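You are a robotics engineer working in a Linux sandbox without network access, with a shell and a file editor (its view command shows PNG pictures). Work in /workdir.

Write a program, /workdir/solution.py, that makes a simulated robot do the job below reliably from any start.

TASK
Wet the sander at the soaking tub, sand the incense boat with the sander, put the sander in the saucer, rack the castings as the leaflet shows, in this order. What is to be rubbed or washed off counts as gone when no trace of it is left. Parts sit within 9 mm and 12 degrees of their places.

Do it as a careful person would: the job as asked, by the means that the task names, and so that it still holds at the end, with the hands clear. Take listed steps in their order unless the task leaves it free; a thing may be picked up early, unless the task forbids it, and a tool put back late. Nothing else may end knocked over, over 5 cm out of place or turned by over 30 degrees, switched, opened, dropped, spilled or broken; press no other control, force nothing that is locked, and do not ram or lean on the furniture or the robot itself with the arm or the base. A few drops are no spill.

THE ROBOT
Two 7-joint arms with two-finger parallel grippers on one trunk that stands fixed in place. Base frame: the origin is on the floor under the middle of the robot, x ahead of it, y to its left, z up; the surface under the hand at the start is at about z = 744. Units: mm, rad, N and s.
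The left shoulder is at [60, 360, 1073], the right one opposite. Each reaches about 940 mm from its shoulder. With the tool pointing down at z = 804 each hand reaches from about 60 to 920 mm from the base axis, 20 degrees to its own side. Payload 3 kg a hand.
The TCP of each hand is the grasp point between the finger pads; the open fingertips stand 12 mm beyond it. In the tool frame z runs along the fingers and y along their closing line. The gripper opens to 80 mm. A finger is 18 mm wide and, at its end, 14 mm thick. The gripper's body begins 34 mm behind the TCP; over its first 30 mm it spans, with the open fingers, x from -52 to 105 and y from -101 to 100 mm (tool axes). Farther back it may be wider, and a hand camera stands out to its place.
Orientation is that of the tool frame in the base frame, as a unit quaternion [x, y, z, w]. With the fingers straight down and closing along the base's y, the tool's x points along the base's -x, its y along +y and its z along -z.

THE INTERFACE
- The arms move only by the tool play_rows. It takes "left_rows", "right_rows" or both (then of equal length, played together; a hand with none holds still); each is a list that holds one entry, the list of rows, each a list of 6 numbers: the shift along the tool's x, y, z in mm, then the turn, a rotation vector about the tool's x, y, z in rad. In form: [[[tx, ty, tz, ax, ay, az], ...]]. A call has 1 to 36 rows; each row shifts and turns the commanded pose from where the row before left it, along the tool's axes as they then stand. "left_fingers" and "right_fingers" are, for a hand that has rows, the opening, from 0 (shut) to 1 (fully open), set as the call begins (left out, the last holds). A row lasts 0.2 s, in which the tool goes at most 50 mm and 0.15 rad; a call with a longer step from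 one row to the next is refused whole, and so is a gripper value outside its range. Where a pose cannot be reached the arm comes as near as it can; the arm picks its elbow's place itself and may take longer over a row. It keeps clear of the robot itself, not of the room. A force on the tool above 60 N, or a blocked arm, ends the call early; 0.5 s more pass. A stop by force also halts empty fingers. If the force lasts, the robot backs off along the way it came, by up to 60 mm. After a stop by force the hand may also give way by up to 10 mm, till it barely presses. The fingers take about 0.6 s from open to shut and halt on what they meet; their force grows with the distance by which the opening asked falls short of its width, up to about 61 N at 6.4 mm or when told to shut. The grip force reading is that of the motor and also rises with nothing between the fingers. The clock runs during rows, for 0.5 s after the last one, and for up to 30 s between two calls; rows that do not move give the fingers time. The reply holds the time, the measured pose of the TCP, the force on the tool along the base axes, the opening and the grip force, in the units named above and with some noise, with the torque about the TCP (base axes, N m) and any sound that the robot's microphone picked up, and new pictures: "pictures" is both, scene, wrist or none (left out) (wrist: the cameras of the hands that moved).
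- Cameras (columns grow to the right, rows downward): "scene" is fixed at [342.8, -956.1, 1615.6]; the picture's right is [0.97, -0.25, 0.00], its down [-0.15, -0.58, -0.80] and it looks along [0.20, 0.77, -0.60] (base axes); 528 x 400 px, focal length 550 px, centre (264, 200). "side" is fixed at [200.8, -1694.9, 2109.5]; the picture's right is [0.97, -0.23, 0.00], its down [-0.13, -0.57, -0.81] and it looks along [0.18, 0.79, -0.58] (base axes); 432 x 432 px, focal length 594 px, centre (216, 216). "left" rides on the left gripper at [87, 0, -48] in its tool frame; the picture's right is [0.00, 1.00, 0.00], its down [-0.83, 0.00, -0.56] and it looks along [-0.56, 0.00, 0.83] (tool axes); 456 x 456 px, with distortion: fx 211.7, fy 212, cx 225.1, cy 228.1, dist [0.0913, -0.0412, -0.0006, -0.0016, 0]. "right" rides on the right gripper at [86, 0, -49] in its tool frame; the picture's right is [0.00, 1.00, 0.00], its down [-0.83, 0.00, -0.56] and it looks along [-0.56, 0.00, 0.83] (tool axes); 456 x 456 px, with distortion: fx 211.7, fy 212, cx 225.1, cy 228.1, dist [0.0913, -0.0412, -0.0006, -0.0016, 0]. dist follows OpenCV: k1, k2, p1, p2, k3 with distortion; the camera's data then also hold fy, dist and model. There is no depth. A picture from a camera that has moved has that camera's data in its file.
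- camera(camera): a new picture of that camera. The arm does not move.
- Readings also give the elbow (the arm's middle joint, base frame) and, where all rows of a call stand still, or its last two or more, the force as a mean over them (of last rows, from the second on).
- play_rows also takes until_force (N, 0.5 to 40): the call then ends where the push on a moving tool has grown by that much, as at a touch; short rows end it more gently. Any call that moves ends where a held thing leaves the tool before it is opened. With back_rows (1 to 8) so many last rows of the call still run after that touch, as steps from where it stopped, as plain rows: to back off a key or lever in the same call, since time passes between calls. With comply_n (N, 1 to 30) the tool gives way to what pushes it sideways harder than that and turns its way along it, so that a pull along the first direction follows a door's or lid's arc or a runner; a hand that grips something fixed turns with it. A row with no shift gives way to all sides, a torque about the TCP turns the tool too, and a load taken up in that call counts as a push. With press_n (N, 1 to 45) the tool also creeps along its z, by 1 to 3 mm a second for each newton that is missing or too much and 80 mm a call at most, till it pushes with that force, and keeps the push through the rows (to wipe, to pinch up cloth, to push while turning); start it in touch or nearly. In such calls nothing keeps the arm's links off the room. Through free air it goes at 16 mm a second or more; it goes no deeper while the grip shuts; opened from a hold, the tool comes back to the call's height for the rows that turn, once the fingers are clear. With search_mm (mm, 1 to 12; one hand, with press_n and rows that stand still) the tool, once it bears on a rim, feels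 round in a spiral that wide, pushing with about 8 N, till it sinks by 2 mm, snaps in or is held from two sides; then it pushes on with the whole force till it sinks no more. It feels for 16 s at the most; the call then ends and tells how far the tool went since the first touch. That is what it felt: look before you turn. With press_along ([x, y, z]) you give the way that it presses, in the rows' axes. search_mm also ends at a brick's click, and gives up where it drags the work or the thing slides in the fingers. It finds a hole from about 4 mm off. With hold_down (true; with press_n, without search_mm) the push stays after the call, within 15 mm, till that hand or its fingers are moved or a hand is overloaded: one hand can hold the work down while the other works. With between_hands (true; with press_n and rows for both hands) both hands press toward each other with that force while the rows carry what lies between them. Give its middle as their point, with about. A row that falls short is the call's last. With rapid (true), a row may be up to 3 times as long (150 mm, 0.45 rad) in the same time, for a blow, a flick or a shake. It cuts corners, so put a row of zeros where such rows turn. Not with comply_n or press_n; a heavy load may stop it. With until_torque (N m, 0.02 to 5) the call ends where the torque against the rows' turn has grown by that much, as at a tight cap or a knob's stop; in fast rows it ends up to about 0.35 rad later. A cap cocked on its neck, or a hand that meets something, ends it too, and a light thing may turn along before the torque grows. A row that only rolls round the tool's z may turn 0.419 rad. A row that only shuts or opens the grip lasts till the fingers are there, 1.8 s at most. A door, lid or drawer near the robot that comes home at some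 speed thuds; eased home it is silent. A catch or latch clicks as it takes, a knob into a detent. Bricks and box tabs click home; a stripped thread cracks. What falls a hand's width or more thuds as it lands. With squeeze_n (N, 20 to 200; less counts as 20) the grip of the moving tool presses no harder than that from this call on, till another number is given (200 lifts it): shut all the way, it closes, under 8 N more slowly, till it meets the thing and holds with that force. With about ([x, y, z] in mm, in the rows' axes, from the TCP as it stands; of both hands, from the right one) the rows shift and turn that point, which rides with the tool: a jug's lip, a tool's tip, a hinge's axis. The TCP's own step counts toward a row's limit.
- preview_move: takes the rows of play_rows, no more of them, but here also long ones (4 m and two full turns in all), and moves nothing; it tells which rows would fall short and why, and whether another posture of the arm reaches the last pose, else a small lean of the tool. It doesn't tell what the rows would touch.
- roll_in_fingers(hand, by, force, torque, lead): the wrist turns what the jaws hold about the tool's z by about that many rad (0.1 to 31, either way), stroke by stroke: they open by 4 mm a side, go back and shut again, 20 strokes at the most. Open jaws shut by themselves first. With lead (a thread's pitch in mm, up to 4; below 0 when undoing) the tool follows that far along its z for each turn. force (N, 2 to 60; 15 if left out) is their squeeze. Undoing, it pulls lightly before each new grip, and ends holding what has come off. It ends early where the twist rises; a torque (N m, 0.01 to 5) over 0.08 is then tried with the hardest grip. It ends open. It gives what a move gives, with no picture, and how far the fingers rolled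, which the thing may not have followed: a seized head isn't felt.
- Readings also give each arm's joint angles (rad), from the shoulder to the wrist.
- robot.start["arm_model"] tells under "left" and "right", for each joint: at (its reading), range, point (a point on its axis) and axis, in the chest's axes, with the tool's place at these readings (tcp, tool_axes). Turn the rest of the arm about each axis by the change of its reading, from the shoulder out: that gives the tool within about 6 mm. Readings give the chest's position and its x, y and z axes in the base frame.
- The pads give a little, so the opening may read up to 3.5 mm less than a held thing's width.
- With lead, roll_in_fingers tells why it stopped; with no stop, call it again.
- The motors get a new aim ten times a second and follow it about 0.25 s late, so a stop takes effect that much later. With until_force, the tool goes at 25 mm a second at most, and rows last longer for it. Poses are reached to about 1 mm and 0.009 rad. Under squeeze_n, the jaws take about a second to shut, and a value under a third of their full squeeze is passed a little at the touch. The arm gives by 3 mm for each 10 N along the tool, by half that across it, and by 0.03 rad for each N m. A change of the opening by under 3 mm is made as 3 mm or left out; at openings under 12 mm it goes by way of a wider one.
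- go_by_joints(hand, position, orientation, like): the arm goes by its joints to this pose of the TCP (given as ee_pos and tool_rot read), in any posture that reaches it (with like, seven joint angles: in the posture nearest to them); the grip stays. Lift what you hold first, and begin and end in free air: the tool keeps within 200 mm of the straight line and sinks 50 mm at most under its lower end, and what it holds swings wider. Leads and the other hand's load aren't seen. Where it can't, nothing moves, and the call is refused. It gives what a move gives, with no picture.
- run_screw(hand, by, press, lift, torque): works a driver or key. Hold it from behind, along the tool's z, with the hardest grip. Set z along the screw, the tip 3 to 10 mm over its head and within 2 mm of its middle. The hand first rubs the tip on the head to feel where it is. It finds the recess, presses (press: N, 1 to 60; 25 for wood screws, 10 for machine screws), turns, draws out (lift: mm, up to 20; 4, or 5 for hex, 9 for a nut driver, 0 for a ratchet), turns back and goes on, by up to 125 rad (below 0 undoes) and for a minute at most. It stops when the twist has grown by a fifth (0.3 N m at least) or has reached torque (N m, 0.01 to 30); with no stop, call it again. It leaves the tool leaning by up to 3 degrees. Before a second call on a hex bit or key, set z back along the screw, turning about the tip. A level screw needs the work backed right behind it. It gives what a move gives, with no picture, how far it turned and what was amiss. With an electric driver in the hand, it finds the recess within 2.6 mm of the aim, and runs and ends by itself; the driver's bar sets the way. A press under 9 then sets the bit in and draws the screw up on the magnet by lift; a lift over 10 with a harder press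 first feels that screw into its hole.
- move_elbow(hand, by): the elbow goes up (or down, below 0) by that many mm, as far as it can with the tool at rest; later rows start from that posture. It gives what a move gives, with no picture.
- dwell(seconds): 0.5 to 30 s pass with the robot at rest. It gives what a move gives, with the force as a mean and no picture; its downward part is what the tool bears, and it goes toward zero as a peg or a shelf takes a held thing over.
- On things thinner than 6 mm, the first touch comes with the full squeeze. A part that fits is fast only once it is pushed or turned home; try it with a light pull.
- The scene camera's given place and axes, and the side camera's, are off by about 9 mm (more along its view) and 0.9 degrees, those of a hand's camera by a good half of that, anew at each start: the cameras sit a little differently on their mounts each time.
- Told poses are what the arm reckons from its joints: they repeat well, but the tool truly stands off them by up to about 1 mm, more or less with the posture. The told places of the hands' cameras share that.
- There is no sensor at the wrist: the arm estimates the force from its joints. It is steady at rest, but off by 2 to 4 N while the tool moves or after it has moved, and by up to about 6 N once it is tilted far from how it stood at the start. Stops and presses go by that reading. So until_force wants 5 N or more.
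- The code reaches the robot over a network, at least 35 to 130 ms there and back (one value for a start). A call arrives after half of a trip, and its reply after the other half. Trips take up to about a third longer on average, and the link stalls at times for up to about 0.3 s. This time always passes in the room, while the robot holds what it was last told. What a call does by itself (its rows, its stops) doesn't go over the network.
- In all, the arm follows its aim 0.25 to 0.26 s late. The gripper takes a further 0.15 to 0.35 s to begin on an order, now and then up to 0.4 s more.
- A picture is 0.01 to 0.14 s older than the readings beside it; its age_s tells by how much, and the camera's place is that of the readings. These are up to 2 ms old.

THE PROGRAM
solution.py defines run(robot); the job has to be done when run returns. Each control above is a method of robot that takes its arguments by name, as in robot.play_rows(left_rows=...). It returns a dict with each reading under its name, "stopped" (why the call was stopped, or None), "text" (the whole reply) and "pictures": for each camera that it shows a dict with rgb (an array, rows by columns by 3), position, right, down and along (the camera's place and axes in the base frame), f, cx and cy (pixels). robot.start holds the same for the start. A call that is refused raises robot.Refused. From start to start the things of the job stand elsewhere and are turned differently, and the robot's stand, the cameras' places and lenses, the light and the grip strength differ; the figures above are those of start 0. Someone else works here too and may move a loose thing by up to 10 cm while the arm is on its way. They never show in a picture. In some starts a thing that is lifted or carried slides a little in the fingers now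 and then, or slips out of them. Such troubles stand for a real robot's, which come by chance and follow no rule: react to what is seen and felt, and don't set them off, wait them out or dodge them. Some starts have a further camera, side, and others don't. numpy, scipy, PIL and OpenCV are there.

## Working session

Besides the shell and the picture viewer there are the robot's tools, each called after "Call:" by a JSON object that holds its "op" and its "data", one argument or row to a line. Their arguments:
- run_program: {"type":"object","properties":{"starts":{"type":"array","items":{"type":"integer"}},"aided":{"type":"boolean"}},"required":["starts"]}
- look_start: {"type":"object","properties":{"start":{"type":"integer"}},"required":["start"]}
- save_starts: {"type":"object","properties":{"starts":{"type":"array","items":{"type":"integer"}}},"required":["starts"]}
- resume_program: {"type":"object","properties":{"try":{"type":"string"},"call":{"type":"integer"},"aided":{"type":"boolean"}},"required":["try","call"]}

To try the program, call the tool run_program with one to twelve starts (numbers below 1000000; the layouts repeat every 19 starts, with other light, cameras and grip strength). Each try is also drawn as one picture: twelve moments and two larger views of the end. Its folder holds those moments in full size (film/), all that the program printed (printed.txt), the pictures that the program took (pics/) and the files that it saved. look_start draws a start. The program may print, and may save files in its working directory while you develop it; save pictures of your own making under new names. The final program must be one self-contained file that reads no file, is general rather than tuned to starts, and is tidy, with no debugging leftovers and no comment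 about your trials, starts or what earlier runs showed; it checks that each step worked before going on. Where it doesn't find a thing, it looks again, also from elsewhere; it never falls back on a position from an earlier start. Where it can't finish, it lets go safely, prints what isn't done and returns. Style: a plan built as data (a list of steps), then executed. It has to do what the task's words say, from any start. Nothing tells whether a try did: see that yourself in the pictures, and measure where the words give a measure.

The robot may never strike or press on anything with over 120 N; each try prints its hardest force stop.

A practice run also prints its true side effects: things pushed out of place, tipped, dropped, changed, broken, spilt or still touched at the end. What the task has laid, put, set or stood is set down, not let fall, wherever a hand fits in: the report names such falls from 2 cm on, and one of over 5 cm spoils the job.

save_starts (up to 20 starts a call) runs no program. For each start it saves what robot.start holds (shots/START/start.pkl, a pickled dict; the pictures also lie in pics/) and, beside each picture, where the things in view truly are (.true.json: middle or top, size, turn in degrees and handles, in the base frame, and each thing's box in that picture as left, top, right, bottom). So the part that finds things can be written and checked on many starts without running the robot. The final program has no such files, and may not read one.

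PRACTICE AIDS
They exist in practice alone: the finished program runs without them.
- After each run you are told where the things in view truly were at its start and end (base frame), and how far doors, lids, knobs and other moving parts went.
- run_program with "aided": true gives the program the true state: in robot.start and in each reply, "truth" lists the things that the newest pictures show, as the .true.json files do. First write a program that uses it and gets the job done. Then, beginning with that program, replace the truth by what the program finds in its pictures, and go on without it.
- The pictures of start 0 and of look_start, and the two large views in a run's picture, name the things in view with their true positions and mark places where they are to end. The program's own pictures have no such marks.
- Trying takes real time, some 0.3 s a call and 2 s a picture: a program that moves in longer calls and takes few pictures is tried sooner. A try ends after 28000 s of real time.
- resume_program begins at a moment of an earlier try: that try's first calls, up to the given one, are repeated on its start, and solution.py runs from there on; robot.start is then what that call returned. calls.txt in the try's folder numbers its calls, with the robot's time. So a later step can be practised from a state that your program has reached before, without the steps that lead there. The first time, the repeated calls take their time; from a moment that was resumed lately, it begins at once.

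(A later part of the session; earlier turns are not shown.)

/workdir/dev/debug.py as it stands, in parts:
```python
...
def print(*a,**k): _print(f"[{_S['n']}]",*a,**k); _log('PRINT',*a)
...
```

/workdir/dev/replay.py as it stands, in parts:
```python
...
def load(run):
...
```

```bash
cd /workdir; cat src/g_sight.py
```

```text
# ---------------------------------------------------------------- finding things

SURE = 0.5


def drift(name, a, b):
    """How far the outline of a thing moves between two poses, turns that leave it the same aside."""
    symmetry, change = SHAPES[name].symmetry, inverse(a) @ b
    turn = wrap(yaw_of(change), 2 * PI / symmetry) if symmetry else 0.0
    return np.linalg.norm(change[:3, 3]) + math.hypot(turn, tilt_of(change)) * span_of(SHAPES[name]) / 3


def lie_of(name, frame):
    """The resting pose of a thing that has the same side up."""
    return max((each for rest in RESTS[name] for each in variants(rest, WAYS.get(name, 1))),
               key=lambda each: each[2, :3] @ frame[2, :3])


def about_middle(name, frame, change):
    """A thing's pose after a change that turns it about its own middle."""
    centre = pose(*middle(name, frame))
    return centre @ change @ inverse(centre) @ frame


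def near(point, reach):
    return point[:2] - reach, point[:2] + reach


def best_of(results):
    return max(results, key=lambda result: result[-1])


def crusted(view, frame):
    """Whether crust shows on the rim of the boat's half toward +x: it is mottled and yellower than the rest."""
    run = np.linspace(0, 2 * BOAT_REACH + PI * 26, 156)
    along, angle = np.minimum(run, run[::-1]).clip(0, BOAT_REACH), ((run - BOAT_REACH) / 26).clip(0, PI)

    def colours(*radii):
        points = np.array([np.c_[along + r * np.sin(angle), r * np.cos(angle), 0 * run] for r in radii])
        return view.sample(view.project(apply(raised(frame, SHAPES["boat"].height), points))).mean(0)

    rim, inside = colours(25, 25.7, 26.4), colours(14, 16, 18)
    mottle = np.abs(gaussian_filter1d(rim[:, 0], 0.8) - gaussian_filter1d(rim[:, 0], 2.2))
    yellow = rim[:, 2] - (inside[:, 2] + np.median(inside[:, 2])) / 2
    return np.any((np.median(mottle.reshape(6, -1), 1) > 0.005) & (np.median(yellow.reshape(6, -1), 1) > 0.022))


class Sight:
    """Keeps the places on the bench true to the pictures."""

    def __init__(self, bench):
        self.bench = bench
        self.views = {}

    def hider(self, name, through_water=False):
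        """A function that tells which points of a thing are out of sight, behind the others or under water."""
        murk = 0 if through_water or SHAPES[name].height < WATER else WATER + 2
        others = {other: frame for other, frame in self.bench.places.items() if other not in (name, "saucer")}
        tub = others.pop("tub", None)
        screens = [(body, frame) for other, frame in others.items() for body in SHAPES[other].solids]

        def hide(points, eye):
            out = hidden(points, eye, screens)
            if tub is None:
                return out
            local = apply(inverse(tub), points)
            inside = np.hypot(local[:, 0], local[:, 1]) < TUB_RADIUS - 25
            ray = apply(inverse(tub), eye[None]) - local
            at_rim = local + ray * ((SHAPES["tub"].height - local[:, 2:]) / ray[:, 2:]).clip(0)
            sunk = (local[:, 2] < murk) | (np.hypot(at_rim[:, 0], at_rim[:, 1]) > TUB_RADIUS - 10)
            return out | np.where(inside, sunk, hidden(points, eye, [(SHAPES["tub"].solids[0], tub)]))
        return hide

    def support(self, name, frame):
        return self.bench.under(middle(name, frame))[1] if name in CARRIED else self.bench.level

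    def rested(self, name, frame):
        """The pose with the thing lying flat, on its lowest face, on whatever is under it."""
        lie = lie_of(name, frame)
        return pose(*middle(name, frame)[:2], self.support(name, frame), yaw_of(frame @ inverse(lie))) @ lie

    def possible(self, name, frame):
        """Whether a thing could be at a pose without being sunk in the bench or in something else."""
        return name in FIXTURES or (self.bench.room(name, *FLOORS)(middle(name, frame)[None]) > 3
                                    and apply(frame, outline_points(name))[:, 2].min() > self.bench.level - 6)

    def guesses(self, name, views, area, rest, shunned):
        """Rough poses in an area for a thing that lies like `rest`, away from some points."""
        found = []
        for view, level in itertools.product(views, {self.bench.level, self.bench.level + DECK * (name in CARRIED)}):
            for guess in scan(view, SHAPES[name], raised(rest, level), *area, 3):
                frame = raised(guess, self.support(name, guess) - level)
                if (abs(frame[2, 3] - guess[2, 3]) < 6 and all(drift(name, frame, other) > 6 for other in found)
                        and all(math.dist(middle(name, frame), point) > 28 for point in shunned)
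                        and self.possible(name, frame)):
                    found.append(frame)
        return found

    def search(self, name, views, area=WORK_AREA, rests=(pose(),), freedom=FLAT, shunned=()):
        """The pose in an area that best explains the views, and how well it does."""
        shape, hide = SHAPES[name], self.hider(name)
        slack = 3 + span_of(shape) / 40
        found = sorted((fit(views, shape, guess, freedom, (slack, slack / 2), hide)
                        for rest in rests for guess in self.guesses(name, views, area, rest, shunned)),
                       key=lambda result: -result[1])
        if not found:
            return None, 0.0
        finalists = [frame for frame, _ in found[:2]] + [found[0][0] @ pose(yaw=PI)]
        return best_of(fit(views, shape, frame, freedom, hide=hide) for frame in finalists)

    def note(self, name, frame, views):
        """Takes a new pose for a thing; what stood on it is taken to have moved along."""
        if name in FLOORS and drift(name, frame, self.bench.places.get(name, frame)) > 15:
            shift = frame @ inverse(self.bench.places[name])
            for other in CARRIED:
                if other in self.bench.places and self.bench.under(middle(other, self.bench.places[other]))[0] == name:
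                    self.bench.places[other] = shift @ self.bench.places[other]
        self.bench.places[name], self.views[name] = frame, views[-4:]

    def score(self, name, views):
        """How well the views bear out the place noted for a thing."""
        if name not in self.bench.places:
            return 0.0
        return agreement(matches_in(views, SHAPES[name], self.bench.places[name], 1.5, self.hider(name)))

    def merit(self, name, frame, views):
        """How well the outline and the marks of a thing agree with the views."""
        dry, wet = (matches_in(views, SHAPES[name], frame, 1.5, self.hider(name, deep)) for deep in (False, True))
        return agreement(dry) + (marks_seen(dry, SHAPES[name]) + marks_seen(wet, SHAPES[name]) - 0.8) / 4

    def confirm(self, name, views):
        """Looks for a thing in fresh views, first where it should be and then around there, on the same face."""
        shape, hide, known = SHAPES[name], self.hider(name), self.bench.places[name]
        frame, score = best_of(fit(views, shape, known, slacks=SLACKS[first:], hide=hide) for first in (0, 2))
        if score < SURE + 0.1 or drift(name, frame, known) > 6:
            rival = self.search(name, views, near(middle(name, known), 150), [lie_of(name, known)])
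            frame, score = rival if rival[1] > score + 0.05 else (frame, score)
        if score < SURE + 0.1 * (name in POTS and drift(name, frame, known) > 6):
            return False
        if name in POTS:
            flipped = frame @ pose(z=shape.height) @ turned(rx=PI)
            frame = flipped if self.merit(name, flipped, views) > self.merit(name, frame, views) + 0.1 else frame
        if name in FIXTURES and drift(name, frame, known) < 6:
            joint = fit(self.views[name] + views, shape, frame, slacks=SLACKS[2:], hide=hide)[0]
            if fit(views, shape, joint, slacks=(), hide=hide)[1] > 0.7 * score:
                frame, views = joint, self.views[name] + views
        self.note(name, frame, views)
        return True

    def inspect(self, name, rough, views):
        """Tells from close views all round on which face a thing lies, or how it leans or floats."""
        shape, hide, point = SHAPES[name], self.hider(name), middle(name, rough)

        def best_fit(frames, freedom):
            fitted = (fit(views, shape, frame, freedom, (9, 7) + SLACKS, hide)[0] for frame in frames)
            return best_of((frame, self.merit(name, frame, views)) for frame in fitted)

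        starts = [self.rested(name, pose(*point) @ rest) for rest in RESTS[name]]
        starts += [self.search(name, views, near(point, 40), [rest])[0] for rest in RESTS[name]]
        frame, merit = best_fit([about_middle(name, start, pose(yaw=yaw))
                                 for start in starts if start is not None for yaw in around(8)], FLAT)
        tips = [raised(turned(*way * axis * PI / 4), lift) for axis in frame[:3, :3].T for way in (-1, 0, 1)
                for lift in (8, 18, 30) if merit < SURE + 0.2]
        propped, gain = best_fit([frame, rough] + [about_middle(name, frame, tip) for tip in tips], LOOSE)
        if gain > merit + 0.1:
            frame, merit = propped, gain
        if merit < SURE + 0.1 or not self.possible(name, frame):
            return False
        self.note(name, frame, views)
        return True

    def missing(self, view):
        """The things that ought to show well in a view and don't."""
        names = []
        for name, frame in self.bench.places.items():
            hide = self.hider(name)
            match = match_edges(view, SHAPES[name], frame, 1.5, hide)
            if match and match.share > 0.45 and math.dist(frame[:3, 3], view.told[:3, 3]) < 400:
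                if fit([view], SHAPES[name], frame, slacks=SLACKS[2:], hide=hide)[1] < SURE - 0.15:
                    names.append(name)
        return names

    def refine(self, views, slacks):
        """Brings the cameras' mounts, the things' places and the bench's height into agreement."""
        places = self.bench.places
        for slack in slacks:
            self.bench.level += adjust(views, places, {name: self.hider(name) for name in places}, slack)
        places.update({name: self.rested(name, frame) for name, frame in places.items()})

    def take_stock(self, views):
        """Finds whatever shows in the views, the large things first."""
        places = self.bench.places
        if not places:
            frame, score = self.search("tub", views, freedom=np.diag([30, 30, 10, 0, 0, 0]))
            if score < SURE - 0.1:
                return
            self.bench.level, places["tub"] = frame[2, 3], frame
        elif len(places) > 3:
            self.refine(views, (9, 7, 5, 4))
        for name in FIXTURES + ("sander", "boat"):
            if self.score(name, views) < SURE + 0.15:
                area = near(places["tub"][:3, 3], 480) if name == "leaflet" else WORK_AREA
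                frame, score = self.search(name, views, area)
                if score > max(self.score(name, views), SURE - 0.1):
                    places[name] = self.rested(name, frame)
        self.refine(views, (9, 7, 5, 4, 4, 3, 3, 2))
        for name in [name for name in places if name != "tub" and self.score(name, views) < SURE]:
            del places[name]
        area = near(places["tub"][:3, 3], 120)
        while missing := [name for name in POTS if name not in places]:
            name, frame, score = best_of((name, *self.search(name, views, area)) for name in missing)
            if score < SURE:
                break
            places[name] = frame
        self.refine(views, (4, 3, 2, 1.5))
        self.views = {name: sorted(views, key=lambda view: -math.dist(view.tool[:3, 3], frame[:3, 3]))[-4:]
                      for name, frame in places.items()}

    def in_hand(self, name, held, view):
        """The grasp as the hand's camera shows it; the held thing is then masked in the view."""
        frame = view.tool @ inverse(held.tool)
        x, y, z = view.tool[:3, :3].T
        swing = np.r_[np.cross(y, frame[:3, 3] - view.tool[:3, 3]), y]
        freedom = np.c_[np.r_[8 * x, 0, 0, 0], np.r_[0.3 * y, 0, 0, 0], np.r_[8 * z, 0, 0, 0], 0.1 * swing]
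        guesses = [view.tool @ pose(z=slid) @ turned(ry=swung) @ inverse(held.tool)
                   for slid in (0, 5, 10) for swung in (0, -0.15, 0.15, -0.3, 0.3)]
        results = [fit([view], SHAPES[name], guess, freedom, hide=self.hider(name)) for guess in guesses]
        frame, score = best_of([(results[0][0], results[0][1] + 0.04)] + results)
        view.cover([apply(frame, SHAPES[name].solids[0].points)])
        return held._replace(tool=inverse(frame) @ view.tool) if score > SURE - 0.1 else held
```

```bash
cd /workdir; sed -n 1,290p src/h_job.py
```

```text
# ---------------------------------------------------------------- handling

Load = namedtuple("Load", "name grasp")
PARKED = {hand: pointing(330, 430 * SIDE[hand], 1120) for hand in HANDS}
UPRIGHT = {hand: pointing(620, 360 * SIDE[hand], 1100) for hand in HANDS}
ABOVE_ALL = 105


class Handler:
    """Looking, taking, carrying and setting down."""

    def __init__(self, robot):
        self.arms, self.bench = Arms(robot), Bench()
        self.sight = Sight(self.bench)
        self.loads, self.aims = {}, {}

    def holder_of(self, name):
        return next((hand for hand, load in self.loads.items() if load.name == name), None)

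    def travel(self, hand, target, alone=True):
        """Goes to a pose in free air, over the things but no higher than needed."""
        if alone:
            self.park(OTHER[hand])
        start, gap = self.arms.tool(hand), self.bench.room()
        points = np.vstack([HAND_POINTS, finger_points(WIDE_OPEN)])
        if hand in self.loads:
            name, held = self.loads[hand]
            points = np.vstack([points, apply(inverse(held.tool), outline_points(name))])
        lowest = min(start[2, 3], target[2, 3])
        for level in np.arange(lowest, max(lowest, self.bench.level + 330) + 1, 10):
            ends = [raised(end, max(level - end[2, 3], 0)) for end in (start, target)]
            tools = np.array(ends[:1] + course(hand, *ends, 8))
            swept = np.hstack([apply(tools, points), wrist_points(hand, tools) - WRIST_SKIN * UP])
            if gap(swept).min() > 17 and swept[..., 2].min() > self.bench.level + 20:
                break
        self.aims[hand] = target
        self.arms.move(hand, *ends, target, pace=20 if hand in self.loads else 35)
        self.arms.lift_elbow(hand)

    def park(self, hand):
        if apart(self.arms.tool(hand), PARKED[hand])[0] > 30:
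            self.rise(hand, ABOVE_ALL + 40)
            self.travel(hand, PARKED[hand], alone=False)
            self.arms.ease(hand, PARKED[hand])

    def unwind(self, hand):
        """Frees a wound-up arm; its joints turn back best while the upper arm stands upright."""
        if self.arms.wound_up(hand):
            with contextlib.suppress(Setback):
                self.rise(hand, ABOVE_ALL + 40)
                self.travel(hand, UPRIGHT[hand])
            if not self.arms.ease(hand, UPRIGHT[hand]):
                self.arms.ease(hand, raised(self.arms.tool(hand), 80))

    def rise(self, hand, height):
        tool = self.arms.tool(hand)
        if tool[2, 3] < self.bench.level + height - 3:
            self.arms.move(hand, raised(tool, self.bench.level + height - tool[2, 3]))

    def look(self, hand):
        view = self.arms.view(hand)
        if hand in self.loads:
            name, held = self.loads[hand]
            if self.arms.opening(hand) < held.width - 5:
                raise Setback(f"the {name} slipped out of the fingers")
            self.loads[hand] = Load(name, self.sight.in_hand(name, held, view))
        return view

    def lookout(self, hand, point, height, turn=0.0, lean=0.0):
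        """The tool's pose for a view of a point from above it, or from as near as the arm reaches."""
        toward = bearing(hand, point)
        tool = pointing(*point[:2], self.bench.level + height, toward + turn, lean)
        gap = self.bench.room()
        for _ in range(50):
            if posture(hand, tool)[0] < ARM_LENGTH - 18 and gap(apply(tool, HAND_POINTS)) > 25:
                break
            tool = pose(-10 * math.cos(toward), -10 * math.sin(toward), 2) @ tool
        return tool

    def look_at(self, hand, *where):
        self.travel(hand, self.lookout(hand, *where))
        return self.look(hand)

    def nearest_hand(self, point):
        return min(HANDS, key=lambda hand: math.dist(point[:2], SHOULDERS[hand][:2]) + 200 * (hand in self.loads)
                   + 0.3 * math.dist(point[:2], self.arms.tool(hand)[:2, 3]))

    def circle(self, point):
        """Close, slanting views of a point from four sides."""
        hand, views = self.nearest_hand(point), []
        for turn in np.array([-2.2, -0.75, 0.75, 2.2]) - SIDE[hand] * ROLL_MIDDLE:
            short = pose(*point, bearing(hand, point) + turn) @ pose(-35)
            views.append(self.look_at(hand, short[:2, 3], 135, turn, -15 * DEG))
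        return views

    def seek(self, name):
        """Looks for a thing, first around where it was and then all over the bench."""
        looks = [((600, y), self.bench.area()) for y in (250, 0, -200, -400)]
        if name in self.bench.places:
            last = middle(name, self.bench.places.pop(name))
            looks[:0] = [(last, near(last, 170))] * 3
        views, tried = [], []
        for (point, area), turn in zip(looks, itertools.cycle((0, 1, -1))):
            views.append(self.look_at(self.nearest_hand(point), point, 200 + 15 * len(views), turn))
            for other in self.sight.missing(views[-1]):
                self.sight.confirm(other, views[-1:])
            frame, score = self.sight.search(name, views[-2:], area, RESTS[name] + AFLOAT.get(name, []), shunned=tried)
            if name in FIXTURES and score > SURE:
                self.sight.note(name, frame, views)
                return
            if name in CARRIED and score > SURE - 0.08 * min(len(views) - 1, 2):
                tried.append(middle(name, frame))
                if self.sight.inspect(name, frame, self.circle(tried[-1])):
                    return
        raise Setback(f"the {name} is nowhere to be seen")

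    def find_lost(self):
        for name in SHAPES:
            if name not in self.bench.places and not self.holder_of(name):
                self.seek(name)

    def observe(self, hand, *names):
        """Makes sure where some things are, and that the others in the hand's view have not been moved."""
        view = self.look(hand)
        for name in dict.fromkeys(self.sight.missing(view) + list(names)):
            known = self.bench.places[name]
            if not self.sight.confirm(name, [view]):
                self.seek(name)
            if name not in names and drift(name, known, self.bench.places[name]) > 6:
                raise Setback(f"the {name} is not where it was")
        return view

    def take(self, hand, name, chosen):
        """Grips a thing after a last look at it; tells whether it still lay fit for that grasp."""
        planned = self.bench.places[name] @ chosen.tool
        height = max(55, self.bench.level + ABOVE_ALL + 5 - planned[2, 3])
        self.unwind(hand)
        self.travel(hand, raised(planned, height))
        self.observe(hand, name)
        frame = self.bench.places[name]
        ways = [spun(chosen, turn) for turn in around(WAYS[name])]
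        chosen = min(ways, key=lambda way: apart(frame @ way.tool, planned)[1])
        distance, angle = apart(frame @ chosen.tool, planned)
        if distance > 12 or angle > 0.3 or not self.bench.allows(hand, name, frame, chosen):
            return False
        self.travel(hand, raised(frame @ chosen.tool, height))
        self.arms.fingers(hand, chosen.width + FINGER_ROOM)
        if self.arms.feel(hand, frame @ chosen.tool) and apart(self.arms.tool(hand), frame @ chosen.tool)[0] > 3:
            raise Setback(f"the {hand} hand met something on its way down to the {name}")
        self.arms.fingers(hand, 0)
        if abs(self.arms.opening(hand) - chosen.width + 1) > 3.5:
            raise Setback(f"the {hand} hand did not close on the {name} as it should")
        self.loads[hand] = Load(name, chosen._replace(tool=inverse(frame) @ self.arms.tool(hand)))
        del self.bench.places[name]
        return True

    def let_go(self, hand):
        """Opens the fingers a little, draws the hand up and opens them fully."""
        if hand in self.loads:
            name, held = self.loads.pop(hand)
            self.sight.note(name, self.sight.rested(name, self.arms.tool(hand) @ inverse(held.tool)), [])
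        self.arms.fingers(hand, self.arms.opening(hand) + FINGER_ROOM)
        self.rise(hand, ABOVE_ALL + 35)
        self.arms.fingers(hand, WIDE_OPEN)

    def lower(self, hand, frame):
        """Lowers the load to a pose until it touches; gives how far above that pose it did."""
        tool = frame @ self.loads[hand].grasp.tool
        if not (self.arms.feel(hand, raised(tool, 8)) or self.arms.feel(hand, raised(tool, -10), pace=1.5)):
            raise Setback(f"nothing bears the {self.loads[hand].name} where it was to be set")
        return self.arms.tool(hand)[2, 3] - tool[2, 3]

    def set_down(self, hand, target):
        """Sets the load down after a last look at its place; tells whether both were still fit for that."""
        name, held = self.loads[hand]
        base = self.bench.under(middle(name, target))[0]
        height = self.bench.level + ABOVE_ALL - target[2, 3] if base in ("drainer", "saucer") else 30
        self.travel(hand, raised(target, height) @ held.tool)
        if base in ("drainer", "saucer"):
            seat = inverse(self.bench.places[base]) @ target
            self.observe(hand, base)
            if drift(name, self.bench.places[base] @ seat, target) > 5:
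                return False
            target = self.bench.places[base] @ seat
        else:
            self.observe(hand)
        seen = self.loads[hand].grasp
        if not alike(held, seen) and not self.bench.allows(hand, name, target, seen):
            return False
        self.travel(hand, raised(target, height) @ seen.tool)
        if self.lower(hand, target) > 12:
            raise Setback(f"the {name} met something on its way down")
        self.let_go(hand)
        self.observe(hand, name)
        return True

    def next_leg(self, bench, name, goals, *freed):
        """The next leg for a thing, by the hands that hold nothing else than it or the freed things."""
        hands = [hand for hand in HANDS if hand not in self.loads or self.loads[hand].name in (name, *freed)]
        hand, begun = self.holder_of(name), None
        if hand:
            begun = Leg(hand, self.loads[hand].grasp, self.arms.tool(hand) @ inverse(self.loads[hand].grasp.tool))
        return bench.route(name, goals, hands, begun)

    def go_leg(self, name, leg):
        if self.holder_of(name) or self.take(leg.hand, name, leg.grasp):
            self.set_down(leg.hand, leg.target)

    def drag(self, name, hand, tool, shift):
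        """Draws a thing along with the shut fingers on its top, or in its mouth if that is up."""
        self.travel(hand, raised(tool, 50))
        self.arms.fingers(hand, 0)
        options = self.arms.pressing(hand, 6) if self.arms.feel(hand, raised(tool, -2), pace=3) else {}
        self.arms.follow(hand, course(hand, self.arms.tool(hand), shift @ self.arms.tool(hand), 4), **options)
        self.rise(hand, ABOVE_ALL + 35)
        self.arms.fingers(hand, WIDE_OPEN)
        self.sight.note(name, shift @ self.bench.places[name], [])
        self.observe(hand, name)

    def make_way(self, name, goals):
        """Moves aside what lies in a thing's way or keeps a hand from it; else draws the thing into the open."""
        for other in CARRIED:
            if other != name and self.next_leg(self.bench.supposing(other), name, goals, other):
                stops = self.bench.stopovers(other, tipped=True)
                while (leg := self.next_leg(self.bench, other, stops)) and (
                        close := [math.dist(stop[:3, 3], leg.target[:3, 3]) < 20 for stop in stops]).count(True):
                    if self.next_leg(self.bench.supposing(other, leg.target), name, goals, other):
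                        return self.go_leg(other, leg)
                    stops = [stop for stop, tried in zip(stops, close) if not tried]
        free = [hand for hand in HANDS if hand not in self.loads]
        if name in self.bench.places and goals and self.bench.handling(name, goals, GRASPS[name])[0].min() < np.inf:
            if way := self.bench.dragging(name, free):
                return self.drag(name, *way)
        raise Setback(f"no hand can bring the {name} to its place")

    def lies(self, name, goals):
        """Whether a thing was last seen at one of these poses."""
        return name in self.bench.places and any(drift(name, self.bench.places[name], each) < 6
                                                 for goal in goals for each in variants(goal, WAYS[name]))

    def carry(self, name, goals):
        """Brings a thing to one of the poses that `goals` gives, by way of the bench if need be."""
        for _ in range(9):
            if self.lies(name, goals()):
                return
            if leg := self.next_leg(self.bench, name, goals()):
                self.go_leg(name, leg)
            else:
                self.make_way(name, goals())
        raise Setback(f"the {name} did not get to its place")

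    def free_hands(self):
        """Gets both hands into free air and gives the names of the things that they have lost."""
        held = [load.name for load in self.loads.values()]
        entangled = apart(*map(self.arms.tool, HANDS))[0] < 300
        for hand in sorted(HANDS, key=lambda hand: -self.arms.tool(hand)[2, 3]) * (2 if entangled else 1):
            with contextlib.suppress(Setback):
                self.arms.play(hand, [STILL] * 3)
                load = self.loads.get(hand)
                if load and self.arms.opening(hand) > load.grasp.width - 5:
                    self.rise(hand, ABOVE_ALL + SHAPES[load.name].height)
                else:
                    self.let_go(hand)
                if entangled:
                    self.park(hand)
        return [name for name in held if not self.holder_of(name)]

    def recover(self):
        """After a setback: frees the hands, finds what is lost and shuns the poses at which it happened."""
        self.bench.mishaps += self.aims.items()
        lost = self.free_hands()
        for hand in HANDS:
            self.unwind(hand)
        for name in lost:
            self.seek(name)
        if self.bench.border:
            self.find_lost()


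# ---------------------------------------------------------------- the job

SEATS = {
    "sander": ("saucer", pose(z=SAUCER_FLOOR)),
    "boat": ("drainer", pose(*POCKET, POCKET_FLOOR)),
    **{name: ("drainer", pose(x, y, RIBS)) for name, (x, y, _) in zip(POTS, PEGS)},
}
CALIBRATION_VIEWS = [(560, 90, 345, 0, 15), (570, 0, 240, -65, 0), (600, 0, 220, 0, 25), (510, 0, 200, 0, -15),
                     (570, 0, 240, 65, 0)]
SANDING_FORCE, SANDING_ROUNDS, STAYS_WET = 10, 3, 40
WAY_IN = [(140, 0, 105), (100, 0, 70), (60, 0, 70), (STROKE_FAR, 0, 30)]
```

```bash
cd /workdir; sed -n 290,530p src/h_job.py; cat dev/debug.py; diff <(cat src/*.py) solution.py
```

```text
WAY_IN = [(140, 0, 105), (100, 0, 70), (60, 0, 70), (STROKE_FAR, 0, 30)]


def over(station, x, y, z):
    """The sanding hand's pose with the middle of the sander's face so far along, across and above the rim."""
    return station.frame @ pose(x, y, SHAPES["boat"].height + z) @ station.sanding.tool


class Job(Handler):
    """The steps of the job.  Each may be called again after a setback."""

    def __init__(self, robot):
        super().__init__(robot)
        self.survey_lines = itertools.cycle([(-200, 70), (-80, 220), (-300, 0)])
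        self.station = None
        self.cramped = []
        self.rough = {0.0: SANDING_ROUNDS, PI: SANDING_ROUNDS}
        self.wetted = -np.inf

    def survey(self):
        """Calibrates both hand cameras and finds every thing."""
        views, places = [], self.bench.places
        places.clear()
        for hand, y in zip(("right", "left"), next(self.survey_lines)):
            if "tub" in places:
                y = np.clip(places["tub"][1, 3] - 100, -60, 200)
            toward = bearing(hand, (600, y))
            own = [self.look_at(hand, (x, y + aside * SIDE[hand]), height, turn * DEG - toward / 2, lean * DEG)
                   for x, aside, height, turn, lean in CALIBRATION_VIEWS]
            self.arms.mounts[hand][:] = mount_from_features(own)
            views += [view.remasked() for view in own]
            self.sight.take_stock(views if places else own)
        if not places:
            raise Setback("the tub is nowhere to be seen")
        for hand, name, height, turn in (("left", "tub", 180, 0), ("left", "boat", 140, 0), ("right", "boat", 140, 0),
                                         ("right", "drainer", 150, -1), ("right", "saucer", 140, 0)):
            if name in places:
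                views.append(self.look_at(hand, places[name][:2, 3], height, turn))
        self.sight.take_stock(views)
        self.find_lost()
        self.bench.mark_border()

    def suits(self, station):
        """Whether there is room to work at a station."""
        if any(drift("boat", station.frame, frame) < 30 for frame in self.cramped):
            return False
        return self.bench.station_costs([station.frame], station.hand, [station.hold], [station.sanding]).min() < np.inf

    def choose_station(self):
        """Keeps the station if it still suits, else the grasp on the sander if that is possible."""
        def candidates():
            if self.station:
                yield self.station
            if self.holder_of("sander"):
                yield from self.bench.stations([self.station.hand], [self.station.sanding])
            yield from self.bench.stations(HANDS, SANDING_GRASPS)
            raise Setback("there is no room to sand the boat")

        self.station = next(filter(self.suits, candidates()))

    def boat_goals(self):
        return [self.station.frame @ pose(yaw=end) for end in self.rough]

    def lay_out(self):
        """Lays the boat where there is room for two hands, unless the sander still lies there."""
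        self.choose_station()
        if self.bench.crowding([self.station.frame], "boat")[0] < np.inf:
            self.carry("boat", self.boat_goals)

    def fetch_sander(self):
        """Takes the sander as the sanding needs it, anew if it has shifted in the fingers."""
        self.choose_station()
        hand, sanding = self.station.hand, self.station.sanding
        ways = [sanding, spun(sanding, PI)]

        def costs(frames):
            return self.bench.costs(frames, ways, "sander")[:, HANDS.index(hand)]

        for _ in range(5):
            holder = self.holder_of("sander")
            if holder == hand and any(alike(self.loads[hand].grasp, way) for way in ways):
                return
            if not holder and costs([self.bench.places["sander"]]).min() < np.inf:
                self.take(hand, "sander", ways[costs([self.bench.places["sander"]]).argmin()])
            else:
                stops = self.bench.stopovers("sander")
                total = costs(stops).min(1) + self.bench.crowding(stops, "sander")
                self.carry("sander", lambda: list(itertools.compress(stops, total < total.min() + 2)))
        raise Setback("the sander could not be taken")

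    def wet(self):
        """Holds the sander's face under the water for a moment."""
        for _ in range(3):
            self.fetch_sander()
            hand = self.station.hand
            dips, held = self.bench.dips(), self.loads[hand].grasp
            dip = dips[self.bench.costs(dips, [held])[:, HANDS.index(hand), 0].argmin()]
            self.unwind(hand)
            self.travel(hand, raised(dip, ABOVE_ALL) @ held.tool)
            self.observe(hand, "tub")
            if drift("tub", dip, self.bench.dips()[0]) < 4 and alike(held, self.loads[hand].grasp):
                break
        self.travel(hand, raised(dip, ABOVE_ALL) @ self.loads[hand].grasp.tool)
        if self.arms.feel(hand, dip @ self.loads[hand].grasp.tool):
            raise Setback("the sander met something on its way into the water")
        self.arms.play(hand, [STILL] * 12)
        self.arms.move(hand, raised(self.arms.tool(hand), 40))
        self.arms.play(hand, [STILL] * 5)
        self.wetted = self.arms.readings["t"]

    def sand_rim(self, station, side):
        """Rubs along one side, after a stroke in the air in which the elbow settles; tells whether it could."""
        hand, above = station.hand, over(station, STROKE_FAR, side, 14)
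        self.arms.move(hand, above, over(station, STROKE_NEAR - 10, side, 14), above, pace=10)
        if not self.arms.feel(hand, over(station, STROKE_FAR, side, -8), pace=2):
            raise Setback("the sander did not meet the boat")
        stroke = station.frame[:3, 0] * (STROKE_NEAR - STROKE_FAR)
        through = all(self.arms.rub(hand, stroke, SANDING_FORCE) for _ in range(2))
        self.arms.move(hand, above)
        return through

    def sand_half(self, end):
        """With the boat held at one end, rubs the sander along both rims of the other half."""
        hand, holder, hold = self.station.hand, OTHER[self.station.hand], self.station.hold
        above = raised(self.station.frame @ hold.tool, ABOVE_ALL + 50)
        self.travel(holder, above)
        self.arms.ease(holder, above, ELBOW_OUT)
        if not self.take(holder, "boat", spun(hold, end)):
            return
        station = self.station._replace(frame=self.sight.rested("boat", self.arms.tool(holder) @ inverse(hold.tool)))
        self.bench.places["boat"] = station.frame @ pose(yaw=end)
        del self.loads[holder]
        way_in = [over(station, *point) for point in WAY_IN]
        self.cramped.append(station.frame)
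        self.travel(hand, way_in[0], alone=False)
        self.arms.move(hand, *way_in)
        for side in (STROKE_SIDE, -STROKE_SIDE) * 2:
            if not any(self.sand_rim(station, side) for _ in range(3)):
                raise Setback("the arms are in each other's way")
        self.arms.move(hand, *way_in[::-1])
        self.park(hand)
        self.cramped.pop()
        self.let_go(holder)
        self.observe(holder, "boat")
        self.rough[end] -= 1
        if self.smooth(holder, end):
            del self.rough[end]
        elif self.rough[end] <= 0:
            print("Not sure: one half of the boat's rim still looks stained after repeated sanding.")
            del self.rough[end]

    def smooth(self, hand, end):
        """Whether a close look shows one half of the boat's rim free of crust."""
        point = (self.bench.places["boat"] @ pose(yaw=end) @ pose(20))[:2, 3]
        for turn in (0, -SIDE[hand]):
            view = self.look_at(hand, point, ABOVE_ALL, turn)
            if self.sight.confirm("boat", [view]):
                return not crusted(view, self.bench.places["boat"] @ pose(yaw=end))
        return False

    def sand(self):
        """Sands each half of the boat until it is smooth, and keeps the sander wet."""
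        for _ in range(30):
            if not self.rough:
                return
            self.fetch_sander()
            if not self.lies("boat", self.boat_goals()):
                self.carry("boat", self.boat_goals)
            elif self.arms.readings["t"] > self.wetted + STAYS_WET:
                self.wet()
            else:
                self.sand_half(min(self.rough, key=lambda end: drift("boat", self.bench.places["boat"],
                                                                     self.station.frame @ pose(yaw=end))))
        raise Setback("the sanding does not get on")

    def put(self, name):
        """Puts a thing in its seat on another."""
        base, seat = SEATS[name]
        self.carry(name, lambda: [self.bench.places[base] @ seat])

    def check(self):
        """Looks at the saucer and the drainer once more and puts right what is out of its seat."""
        for base in ("saucer", "drainer"):
            point = self.bench.places[base][:2, 3]
            hand = self.nearest_hand(point)
            self.travel(hand, self.lookout(hand, point, 170))
            self.observe(hand, base, *(name for name in SEATS if SEATS[name][0] == base))
        for name in SEATS:
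            self.put(name)

    def withdraw(self):
        """Sets down whatever the hands still hold and draws them back."""
        for name, _ in list(self.loads.values()):
            stops = self.bench.stopovers(name)
            self.carry(name, lambda: stops)
        for hand in HANDS:
            self.park(hand)


Step = namedtuple("Step", "words action arguments", defaults=[()])

PLAN = [
    Step("look over the bench", Job.survey),
    Step("lay the boat ready", Job.lay_out),
    Step("wet the sander at the soaking tub", Job.wet),
    Step("sand the incense boat", Job.sand),
    Step("put the sander in the saucer", Job.put, ["sander"]),
    Step("rack the incense boat", Job.put, ["boat"]),
    Step("rack a taper pot", Job.put, ["taper pot"]),
    Step("rack the other taper pot", Job.put, ["second taper pot"]),
    Step("rack the cube pot", Job.put, ["cube pot"]),
    Step("rack the six-sided pot", Job.put, ["six-sided pot"]),
    Step("check that all is in its place", Job.check),
    Step("draw the hands back", Job.withdraw),
]


def carry_out(job, step, attempts=10):
    """Tries a step until it works and tells whether it did."""
    for attempt in range(attempts):
        try:
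            if attempt:
                job.recover()
            step.action(job, *step.arguments)
            return True
        except (Setback, job.arms.robot.Refused) as trouble:
            print(f"{step.words}: {trouble}")
    return False


def run(robot):
    job = Job(robot)
    for number, step in enumerate(PLAN):
        if not carry_out(job, step):
            for last in (Step("free the hands", Job.free_hands), PLAN[-1]):
                carry_out(job, last)
            print("Not done:", "; ".join(left.words for left in PLAN[number:-1] or PLAN[-1:]))
            return
    print("The job is done.")


# ======== development only
import pickle, time, traceback
_NAMES={'soaking tub':'tub','incense boat':'boat','peg drainer':'drainer','drainer leaflet':'leaflet'}
_S={'t':0,'truth':[],'n':0,'pic':0}
def _fm(f): return f"({f[0,3]:.1f},{f[1,3]:.1f},{f[2,3]:.1f},{yaw_of(f)/DEG:.0f})"+(f" T{tilt_of(f)/DEG:.0f}" if tilt_of(f)>.02 else '')
_LOG=[]
def _log(*a): _LOG.append(' '.join(map(str,(f"[{_S['n']} t{_S['t']:.0f}]",)+a)))
_print=print
def print(*a,**k): _print(f"[{_S['n']}]",*a,**k); _log('PRINT',*a)
def _err(name,f):
    c=[t for t in _S['truth'] if 'centre' in t and _NAMES.get(t['name'],t['name'])==name.replace('second ','')]
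    if not c or f is None: return ''
    mid=apply(f,np.array([[0,0,SHAPES[name].height/2]]))[0]
    t=min(c,key=lambda t:math.dist(t['centre'],mid)); sy=SHAPES[name].symmetry
    return f"err {np.round(mid-t['centre'],1).tolist()} {wrap(yaw_of(f)-t['yaw']*DEG,2*PI/sy)/DEG if sy else 0:.1f} tilt {t['tilt']}"
class _Rec:
    def __init__(s,r): s.r=r; s.start=r.start; s.Refused=r.Refused; s.log=[]
    def __getattr__(s,k):
        def f(**kw):
            out=getattr(s.r,k)(**kw); _S['n']+=1; s.log.append((k,kw,{a:b for a,b in out.items() if a!='pictures'}))
            _S['t']=out.get('t',_S['t'])
            if k=='camera': _S['truth']=out.get('truth',[])
            if out.get('stopped') and 'until_force' not in kw: _log('STOP',out['stopped'][:200])
            elif out.get('stopped') and 'force on the tool changed' not in out['stopped']: _log('STOP',out['stopped'][:200])
            if 'sound' in out.get('text',''): _log('SOUND',[l for l in out['text'].split('\n') if 'sound' in l])
            return out
        return f
def _wrap(cls,name,after=None,before=None):
    old=getattr(cls,name)
    def new(self,*a,**k):
        if before: before(self,*a,**k)
        out=old(self,*a,**k)
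        if after: after(self,out,*a,**k)
        return out
    setattr(cls,name,new)
def _conf(s,out,name,views):
    f=s.bench.places.get(name)
    _log('  confirm',name,out,f is not None and _fm(f),f is not None and round(fit(views,SHAPES[name],f,slacks=(),hide=s.hider(name))[1],2),_err(name,f))
    _S.setdefault('seen',[]).append((_S['n'],name,views[-1],dict(s.bench.places)))
_wrap(Sight,'confirm',_conf)
_wrap(Sight,'inspect',lambda s,out,n,r,v:_log('  inspect',n,out,out and _fm(s.bench.places[n]),out and round(s.merit(n,s.bench.places[n],v),2),out and _err(n,s.bench.places[n])))
_wrap(Handler,'make_way',None,lambda s,n,g:(_log('make way',n),pickle.dump((s.bench.places,s.bench.level,s.bench.border,{h:(l.name,tuple(l.grasp)) for h,l in s.loads.items()}),open('way.pkl','wb'))))
_wrap(Sight,'search',lambda s,out,name,*a,**k:_S.get('stock') and _log('    search',name,out[0] is not None and _fm(out[0]),round(out[1],2)))
def _stock(s,out,views):
    _log('stock level',round(s.bench.level,1),*[f"{n[:5]}{_fm(f)}{fit(views,SHAPES[n],f,slacks=(),hide=s.hider(n))[1]:.2f}" for n,f in s.bench.places.items()]); _S['stock']=len(views)>10
    _log('mounts',*[np.round(_S['arms'].mounts[h],1) for h in ('right','left')])
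_wrap(Sight,'take_stock',_stock)
_wrap(Arms,'__init__',lambda s,*a:_S.update(arms=s))
def _inh(s,out,name,held,view):
    d=inverse(held.tool)@out.tool
    _log('  in hand',name,'kept' if out is held else '',np.round(d[:3,3],1).tolist(),round(math.asin(d[0,2])/DEG,1),_err(name,view.tool@inverse(out.tool)))
    _S.setdefault('seen',[]).append((_S['n'],name,view,{name:view.tool@inverse(out.tool)}))
_wrap(Sight,'in_hand',_inh)
_wrap(Handler,'take',lambda s,out,h,n,g:_log('  took',out,s.arms.opening(h)),lambda s,h,n,g:_log('take',h,n,f"w{g.width} z{g.tool[2,3]-SHAPES[n].height:.0f} l{math.acos(np.clip(-(s.bench.places[n]@g.tool)[2,2],-1,1))/DEG:.0f}"))
_wrap(Handler,'set_down',None,lambda s,h,t:_log('set down',h,_fm(t)))
_wrap(Handler,'lower',lambda s,out,h,f:_log('  lowered',round(out,1),s.arms.readings[h+'_force']))
def _st(s,out):
    out=s.station
    if _S.get('st') is not out: _log('station',out.hand,_fm(out.frame),[round(math.asin(g.tool[2,0])/DEG) for g in out[2:]]); _S['st']=out
_wrap(Job,'choose_station',_st)
_wrap(Job,'sand_half',lambda s,out,end:_log('sanded',round(end)),lambda s,end:_log('sand half',round(end)))
_wrap(Job,'smooth',lambda s,out,h,end:_log('smooth',out))
_run=run
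def run(robot):
    rec=_Rec(robot)
    try: _run(rec)
    except Exception: traceback.print_exc(file=__import__('sys').stdout)
    _log('end cpu',round(time.process_time())); open('log.txt','w').write('\n'.join(_LOG)+'\n')
    pickle.dump(({a:b for a,b in robot.start.items() if a!='pictures'},rec.log),open('log.pkl','wb'))
1785a1786,1793
> 
> def run(robot):
>     a=Arms(robot); h='right'
>     def show(s): print(s,a.readings['t'],a.readings[h+'_ee_pos'],a.readings[h+'_force'],a.opening(h),a.readings[h+'_gripper_force'],a.readings.get('stopped'))
>     show('start')
>     a.fingers(h,64); show('64'); robot.camera(camera=h)
>     a.fingers(h,80); show('80'); robot.camera(camera=h)
>     a.move(h,raised(a.tool(h),70)); show('up'); robot.camera(camera=h)
```

```bash
cd /workdir; cat dev/lg.sh dev/pics.py; ls runs | tail -20; ls runs/049_start55 runs/049_start55/pics | head -80; dev/lg.sh 049_55 235 275; sed -n 245,266p runs/049_start55/calls.txt | cut -c1-250
```

```text
#!/bin/bash
# lg.sh RUN a b : log lines between calls
awk -v a=$2 -v b=$3 '{n=substr($1,2)+0; if(n>=a&&n<=b) print substr($0,1,170)}' /workdir/runs/${1/_/_start}/log.txt
from replay import *
# pics.py cols run:call ...
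ims=[]
for a in sys.argv[2:]:
    run,cs=a.split(':')
    for c in cs.split(','):
        im=cv2.imread(picfile(rundir(run),int(c))); cv2.putText(im,f'{run} {c}',(5,448),0,0.6,(0,0,255),1); ims.append(im)
mont(ims,int(sys.argv[1]),'view/m2.png')
042_start36
043_start27
044_start20
045_start36
046_start36
047_start44
048_start44
049_start52
049_start54
049_start55
049_start56
049_start57
049_start58
049_start59
049_start60
049_start61
049_start62
049_start63
049_start64
050_start55
runs/049_start55:
calls.txt
film
film.png
log.pkl
log.txt
pics
printed.txt
solution.py

runs/049_start55/pics:
000_left.json
000_left.png
000_right.json
000_right.png
000_scene.json
000_scene.png
000_side.json
000_side.png
005_right.json
005_right.png
007_right.json
007_right.png
010_right.json
010_right.png
012_right.json
012_right.png
015_right.json
015_right.png
021_left.json
021_left.png
023_left.json
023_left.png
026_left.json
026_left.png
028_left.json
028_left.png
031_left.json
031_left.png
034_left.json
034_left.png
036_left.json
036_left.png
044_right.json
044_right.png
046_right.json
046_right.png
049_right.json
049_right.png
053_right.json
053_right.png
060_right.json
060_right.png
070_right.json
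070_right.png
072_right.json
072_right.png
080_right.json
080_right.png
098_left.json
098_left.png
142_left.json
142_left.png
145_left.json
145_left.png
147_left.json
147_left.png
154_left.json
154_left.png
162_left.json
162_left.png
171_right.json
171_right.png
188_left.json
188_left.png
229_left.json
229_left.png
231_left.json
231_left.png
238_right.json
[238 t678]   lowered 1.1 [-0.6, 0.2, 1.0]
[242 t683]   confirm taper pot True (749.5,-168.9,751.8,154) 0.89 
[242 t683] take right second taper pot w50 z-9 l0
[244 t689]     search second taper pot (600.3,182.5,737.8,-168) 0.82
[244 t689]   confirm second taper pot True (600.3,182.5,737.8,-168) 0.82 
[244 t689]   took False 79.5
[244 t689] take right second taper pot w50 z-14 l0
[246 t693]   confirm second taper pot True (602.3,183.7,737.8,-176) 0.88 
[250 t702]   took True 48.8
[250 t702] set down right (800.6,-337.7,751.8,17)
[254 t712]   in hand second taper pot  [-0.0, -0.0, 0.2] 1.5 
[254 t712]   confirm drainer True (730.2,-267.1,733.8,-73) 0.81 
[258 t722]   lowered 0.3 [-1.3, 0.0, 1.7]
[262 t726]     search second taper pot (702.3,-264.9,751.8,5) 0.31
[262 t726]   confirm second taper pot False (801.8,-338.2,751.8,17) 0.03 
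[264 t730]     search second taper pot (684.4,-312.9,776.8,-73) T90 0.51
[273 t749]     search second taper pot (727.6,-326.5,751.8,-172) 0.13
[273 t749]     search second taper pot (670.7,-381.9,776.8,20) T90 0.16
[273 t749]     search second taper pot (680.9,-319.5,819.8,69) T180 0.13
[273 t749]   inspect second taper pot False False False False
[275 t763]     search second taper pot (687.5,-274.1,776.8,103) T90 0.29
245 692.8 s play_rows
246 692.9 s camera
247 695.0 s play_rows
248 696.9 s play_rows
249 699.9 s play_rows
250 701.7 s play_rows
251 709.6 s play_rows
252 710.5 s play_rows
253 711.7 s move_elbow
254 711.8 s camera
255 714.0 s play_rows
256 717.8 s play_rows
257 720.3 s play_rows
258 721.8 s play_rows
259 723.4 s play_rows
260 724.6 s play_rows
261 726.5 s play_rows
262 726.6 s camera
263 730.0 s play_rows
264 730.1 s camera
265 734.6 s play_rows
266 734.7 s camera
```

```bash
cd /workdir; python3 - <<'E'
import pickle,sys
st,log=pickle.load(open('runs/049_start55/log.pkl','rb'))
for i in range(232,266):
    k,kw,o=log[i-1]
    if k=='camera': print(i,k); continue
    print(i,k,{a:b for a,b in kw.items() if 'rows' not in a},o['right_ee_pos'],o['right_force'],o['right_ft_torque'],o['right_gripper_width'],o['right_gripper_force'],o.get('stopped'))
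print(log[259][2]['text'])
E
python3 dev/pics.py 3 049_55:246,254,262,264,266,242 && echo ok
```

```text
232 play_rows {'right_fingers': 0.0} [638.8, 191.5, 791.6] [-1.1, -0.7, 1.3] [0.06, -0.16, -0.01] 49.6 53.6 None
233 play_rows {} [748.6, -170.0, 892.2] [-1.2, 1.4, -0.9] [-0.18, -0.15, 0.17] 49.6 54.1 None
234 camera
235 play_rows {} [749.0, -168.8, 891.7] [0.0, 1.3, -0.8] [-0.1, -0.12, 0.04] 49.6 52.7 None
236 play_rows {'until_force': 6} [748.9, -168.6, 813.1] [-0.6, -1.0, 0.7] [0.07, 0.05, 0.18] 49.5 52.2 None
237 play_rows {'until_force': 6} [749.3, -168.2, 806.4] [-1.4, -0.3, 1.0] [0.03, -0.09, 0.16] 49.5 52.9 stopped in row 8 (right hand): the force on the tool changed by as much as was asked; the commanded pose now lies on the row's line, as far along as the tool got
238 play_rows {'until_force': 6} [748.5, -168.6, 806.3] [-0.6, 0.2, 1.0] [0.02, 0.06, 0.08] 49.5 52.6 stopped in row 5 (right hand): the force on the tool changed by as much as was asked; the commanded pose now lies on the row's line, as far along as the tool got
239 play_rows {'right_fingers': 0.80625} [748.5, -168.5, 806.3] [-0.4, 0.5, 0.4] [0.0, 0.04, 0.07] 64.5 0.1 None
240 play_rows {} [748.8, -169.4, 873.5] [-0.2, -0.9, -1.1] [0.02, -0.14, 0.0] 64.5 0.1 None
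241 play_rows {'right_fingers': 1.0} [748.8, -169.3, 873.5] [0.0, -1.1, -1.2] [0.04, -0.13, 0.0] 79.5 0.0 None
242 camera
243 play_rows {} [528.1, 162.3, 852.8] [-1.8, -0.7, 0.1] [0.13, -0.27, -0.05] 79.5 0.0 None
244 camera
245 play_rows {} [600.8, 182.1, 846.1] [-1.9, -1.9, 1.3] [0.25, -0.36, 0.0] 79.5 0.1 None
246 camera
247 play_rows {} [602.2, 184.1, 847.2] [-1.7, -0.8, 1.8] [-0.07, -0.08, 0.04] 79.5 0.0 None
248 play_rows {'right_fingers': 0.8125} [602.3, 184.1, 847.2] [-1.9, -0.9, 1.8] [-0.06, -0.11, 0.03] 64.5 0.0 None
249 play_rows {'until_force': 6} [602.6, 184.0, 791.7] [-1.7, -0.5, 1.5] [0.03, -0.51, 0.01] 64.5 0.1 None
250 play_rows {'right_fingers': 0.0} [602.6, 184.1, 791.7] [-1.3, 0.3, 1.8] [-0.08, -0.44, 0.01] 48.8 52.7 None
251 play_rows {} [802.1, -337.0, 893.9] [-1.2, -0.7, -0.3] [0.06, -0.19, -0.11] 48.8 53.0 None
252 play_rows {} [802.1, -336.9, 894.0] [-1.3, -0.8, -0.2] [0.07, -0.19, -0.11] 48.8 52.7 None
253 move_elbow {'hand': 'right', 'by': 300} [802.1, -337.2, 893.1] [-1.8, -1.2, 0.9] [-0.04, -0.14, 0.04] 48.8 52.4 None
254 camera
255 play_rows {} [800.0, -337.6, 893.0] [-1.8, -0.6, 1.2] [-0.02, -0.14, 0.18] 48.8 52.8 None
256 play_rows {'until_force': 6} [800.3, -338.9, 812.7] [-2.3, -1.2, 0.9] [0.1, -0.28, -0.01] 48.8 53.3 None
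257 play_rows {'until_force': 6} [800.8, -338.3, 805.7] [-1.5, -0.2, 1.0] [-0.01, -0.26, 0.01] 48.8 53.0 stopped in row 9 (right hand): the force on the tool changed by as much as was asked; the commanded pose now lies on the row's line, as far along as the tool got
258 play_rows {'until_force': 6} [801.5, -338.6, 805.8] [-1.3, 0.0, 1.7] [-0.06, -0.14, 0.01] 48.8 52.2 stopped in row 4 (right hand): the force on the tool changed by as much as was asked; the commanded pose now lies on the row's line, as far along as the tool got
259 play_rows {'right_fingers': 0.7975} [800.6, -338.0, 805.6] [-0.3, 0.3, 0.7] [0.06, -0.21, 0.12] 63.7 0.0 None
260 play_rows {} [800.3, -339.3, 873.7] [-0.2, 0.8, -0.5] [0.12, -0.2, 0.17] 63.8 0.1 None
261 play_rows {'right_fingers': 1.0} [800.4, -339.4, 873.3] [-0.3, 0.8, -0.6] [0.12, -0.2, 0.18] 79.8 0.0 None
262 camera
263 play_rows {} [802.6, -338.0, 934.2] [-2.3, -0.3, 0.0] [0.1, -0.37, -0.01] 79.8 0.1 None
264 camera
265 play_rows {} [688.1, -310.8, 868.8] [0.3, -0.4, -2.0] [-0.01, -0.08, 0.21] 79.8 0.1 None
t: 724.6
left_ee_pos: [330.1, 429.9, 1119.7]
left_tool_rot: [-0.001, 1.0, 0.002, 0.0]
left_force: [-0.8, -1.2, 0.3]
left_ft_torque: [0.26, -0.12, 0.14]
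left_gripper_width: 79.6
left_gripper_force: 0.1
left_joint angles: [-0.093, -0.929, -0.126, 2.71, -0.106, 1.358, -0.143]
left_elbow: [-144.0, 351.9, 1327.9]
right_ee_pos: [800.3, -339.3, 873.7]
right_tool_rot: [0.43, 0.903, 0.0, -0.012]
right_force: [-0.2, 0.8, -0.5]
right_ft_torque: [0.12, -0.2, 0.17]
right_gripper_width: 63.8
right_gripper_force: 0.1
right_joint angles: [0.117, 0.845, -0.129, 1.306, 0.126, 1.021, 0.852]
right_elbow: [350.1, -336.0, 1222.1]
right joints allow a turn about the tool's z of: [1.396, -4.887]
chest position: [0.0, 0.1, 1073.2]
chest axes: [[1.0, 0.0, 0.0], [0.0, 1.0, 0.0], [0.0, 0.0, 1.0]]
ok
```

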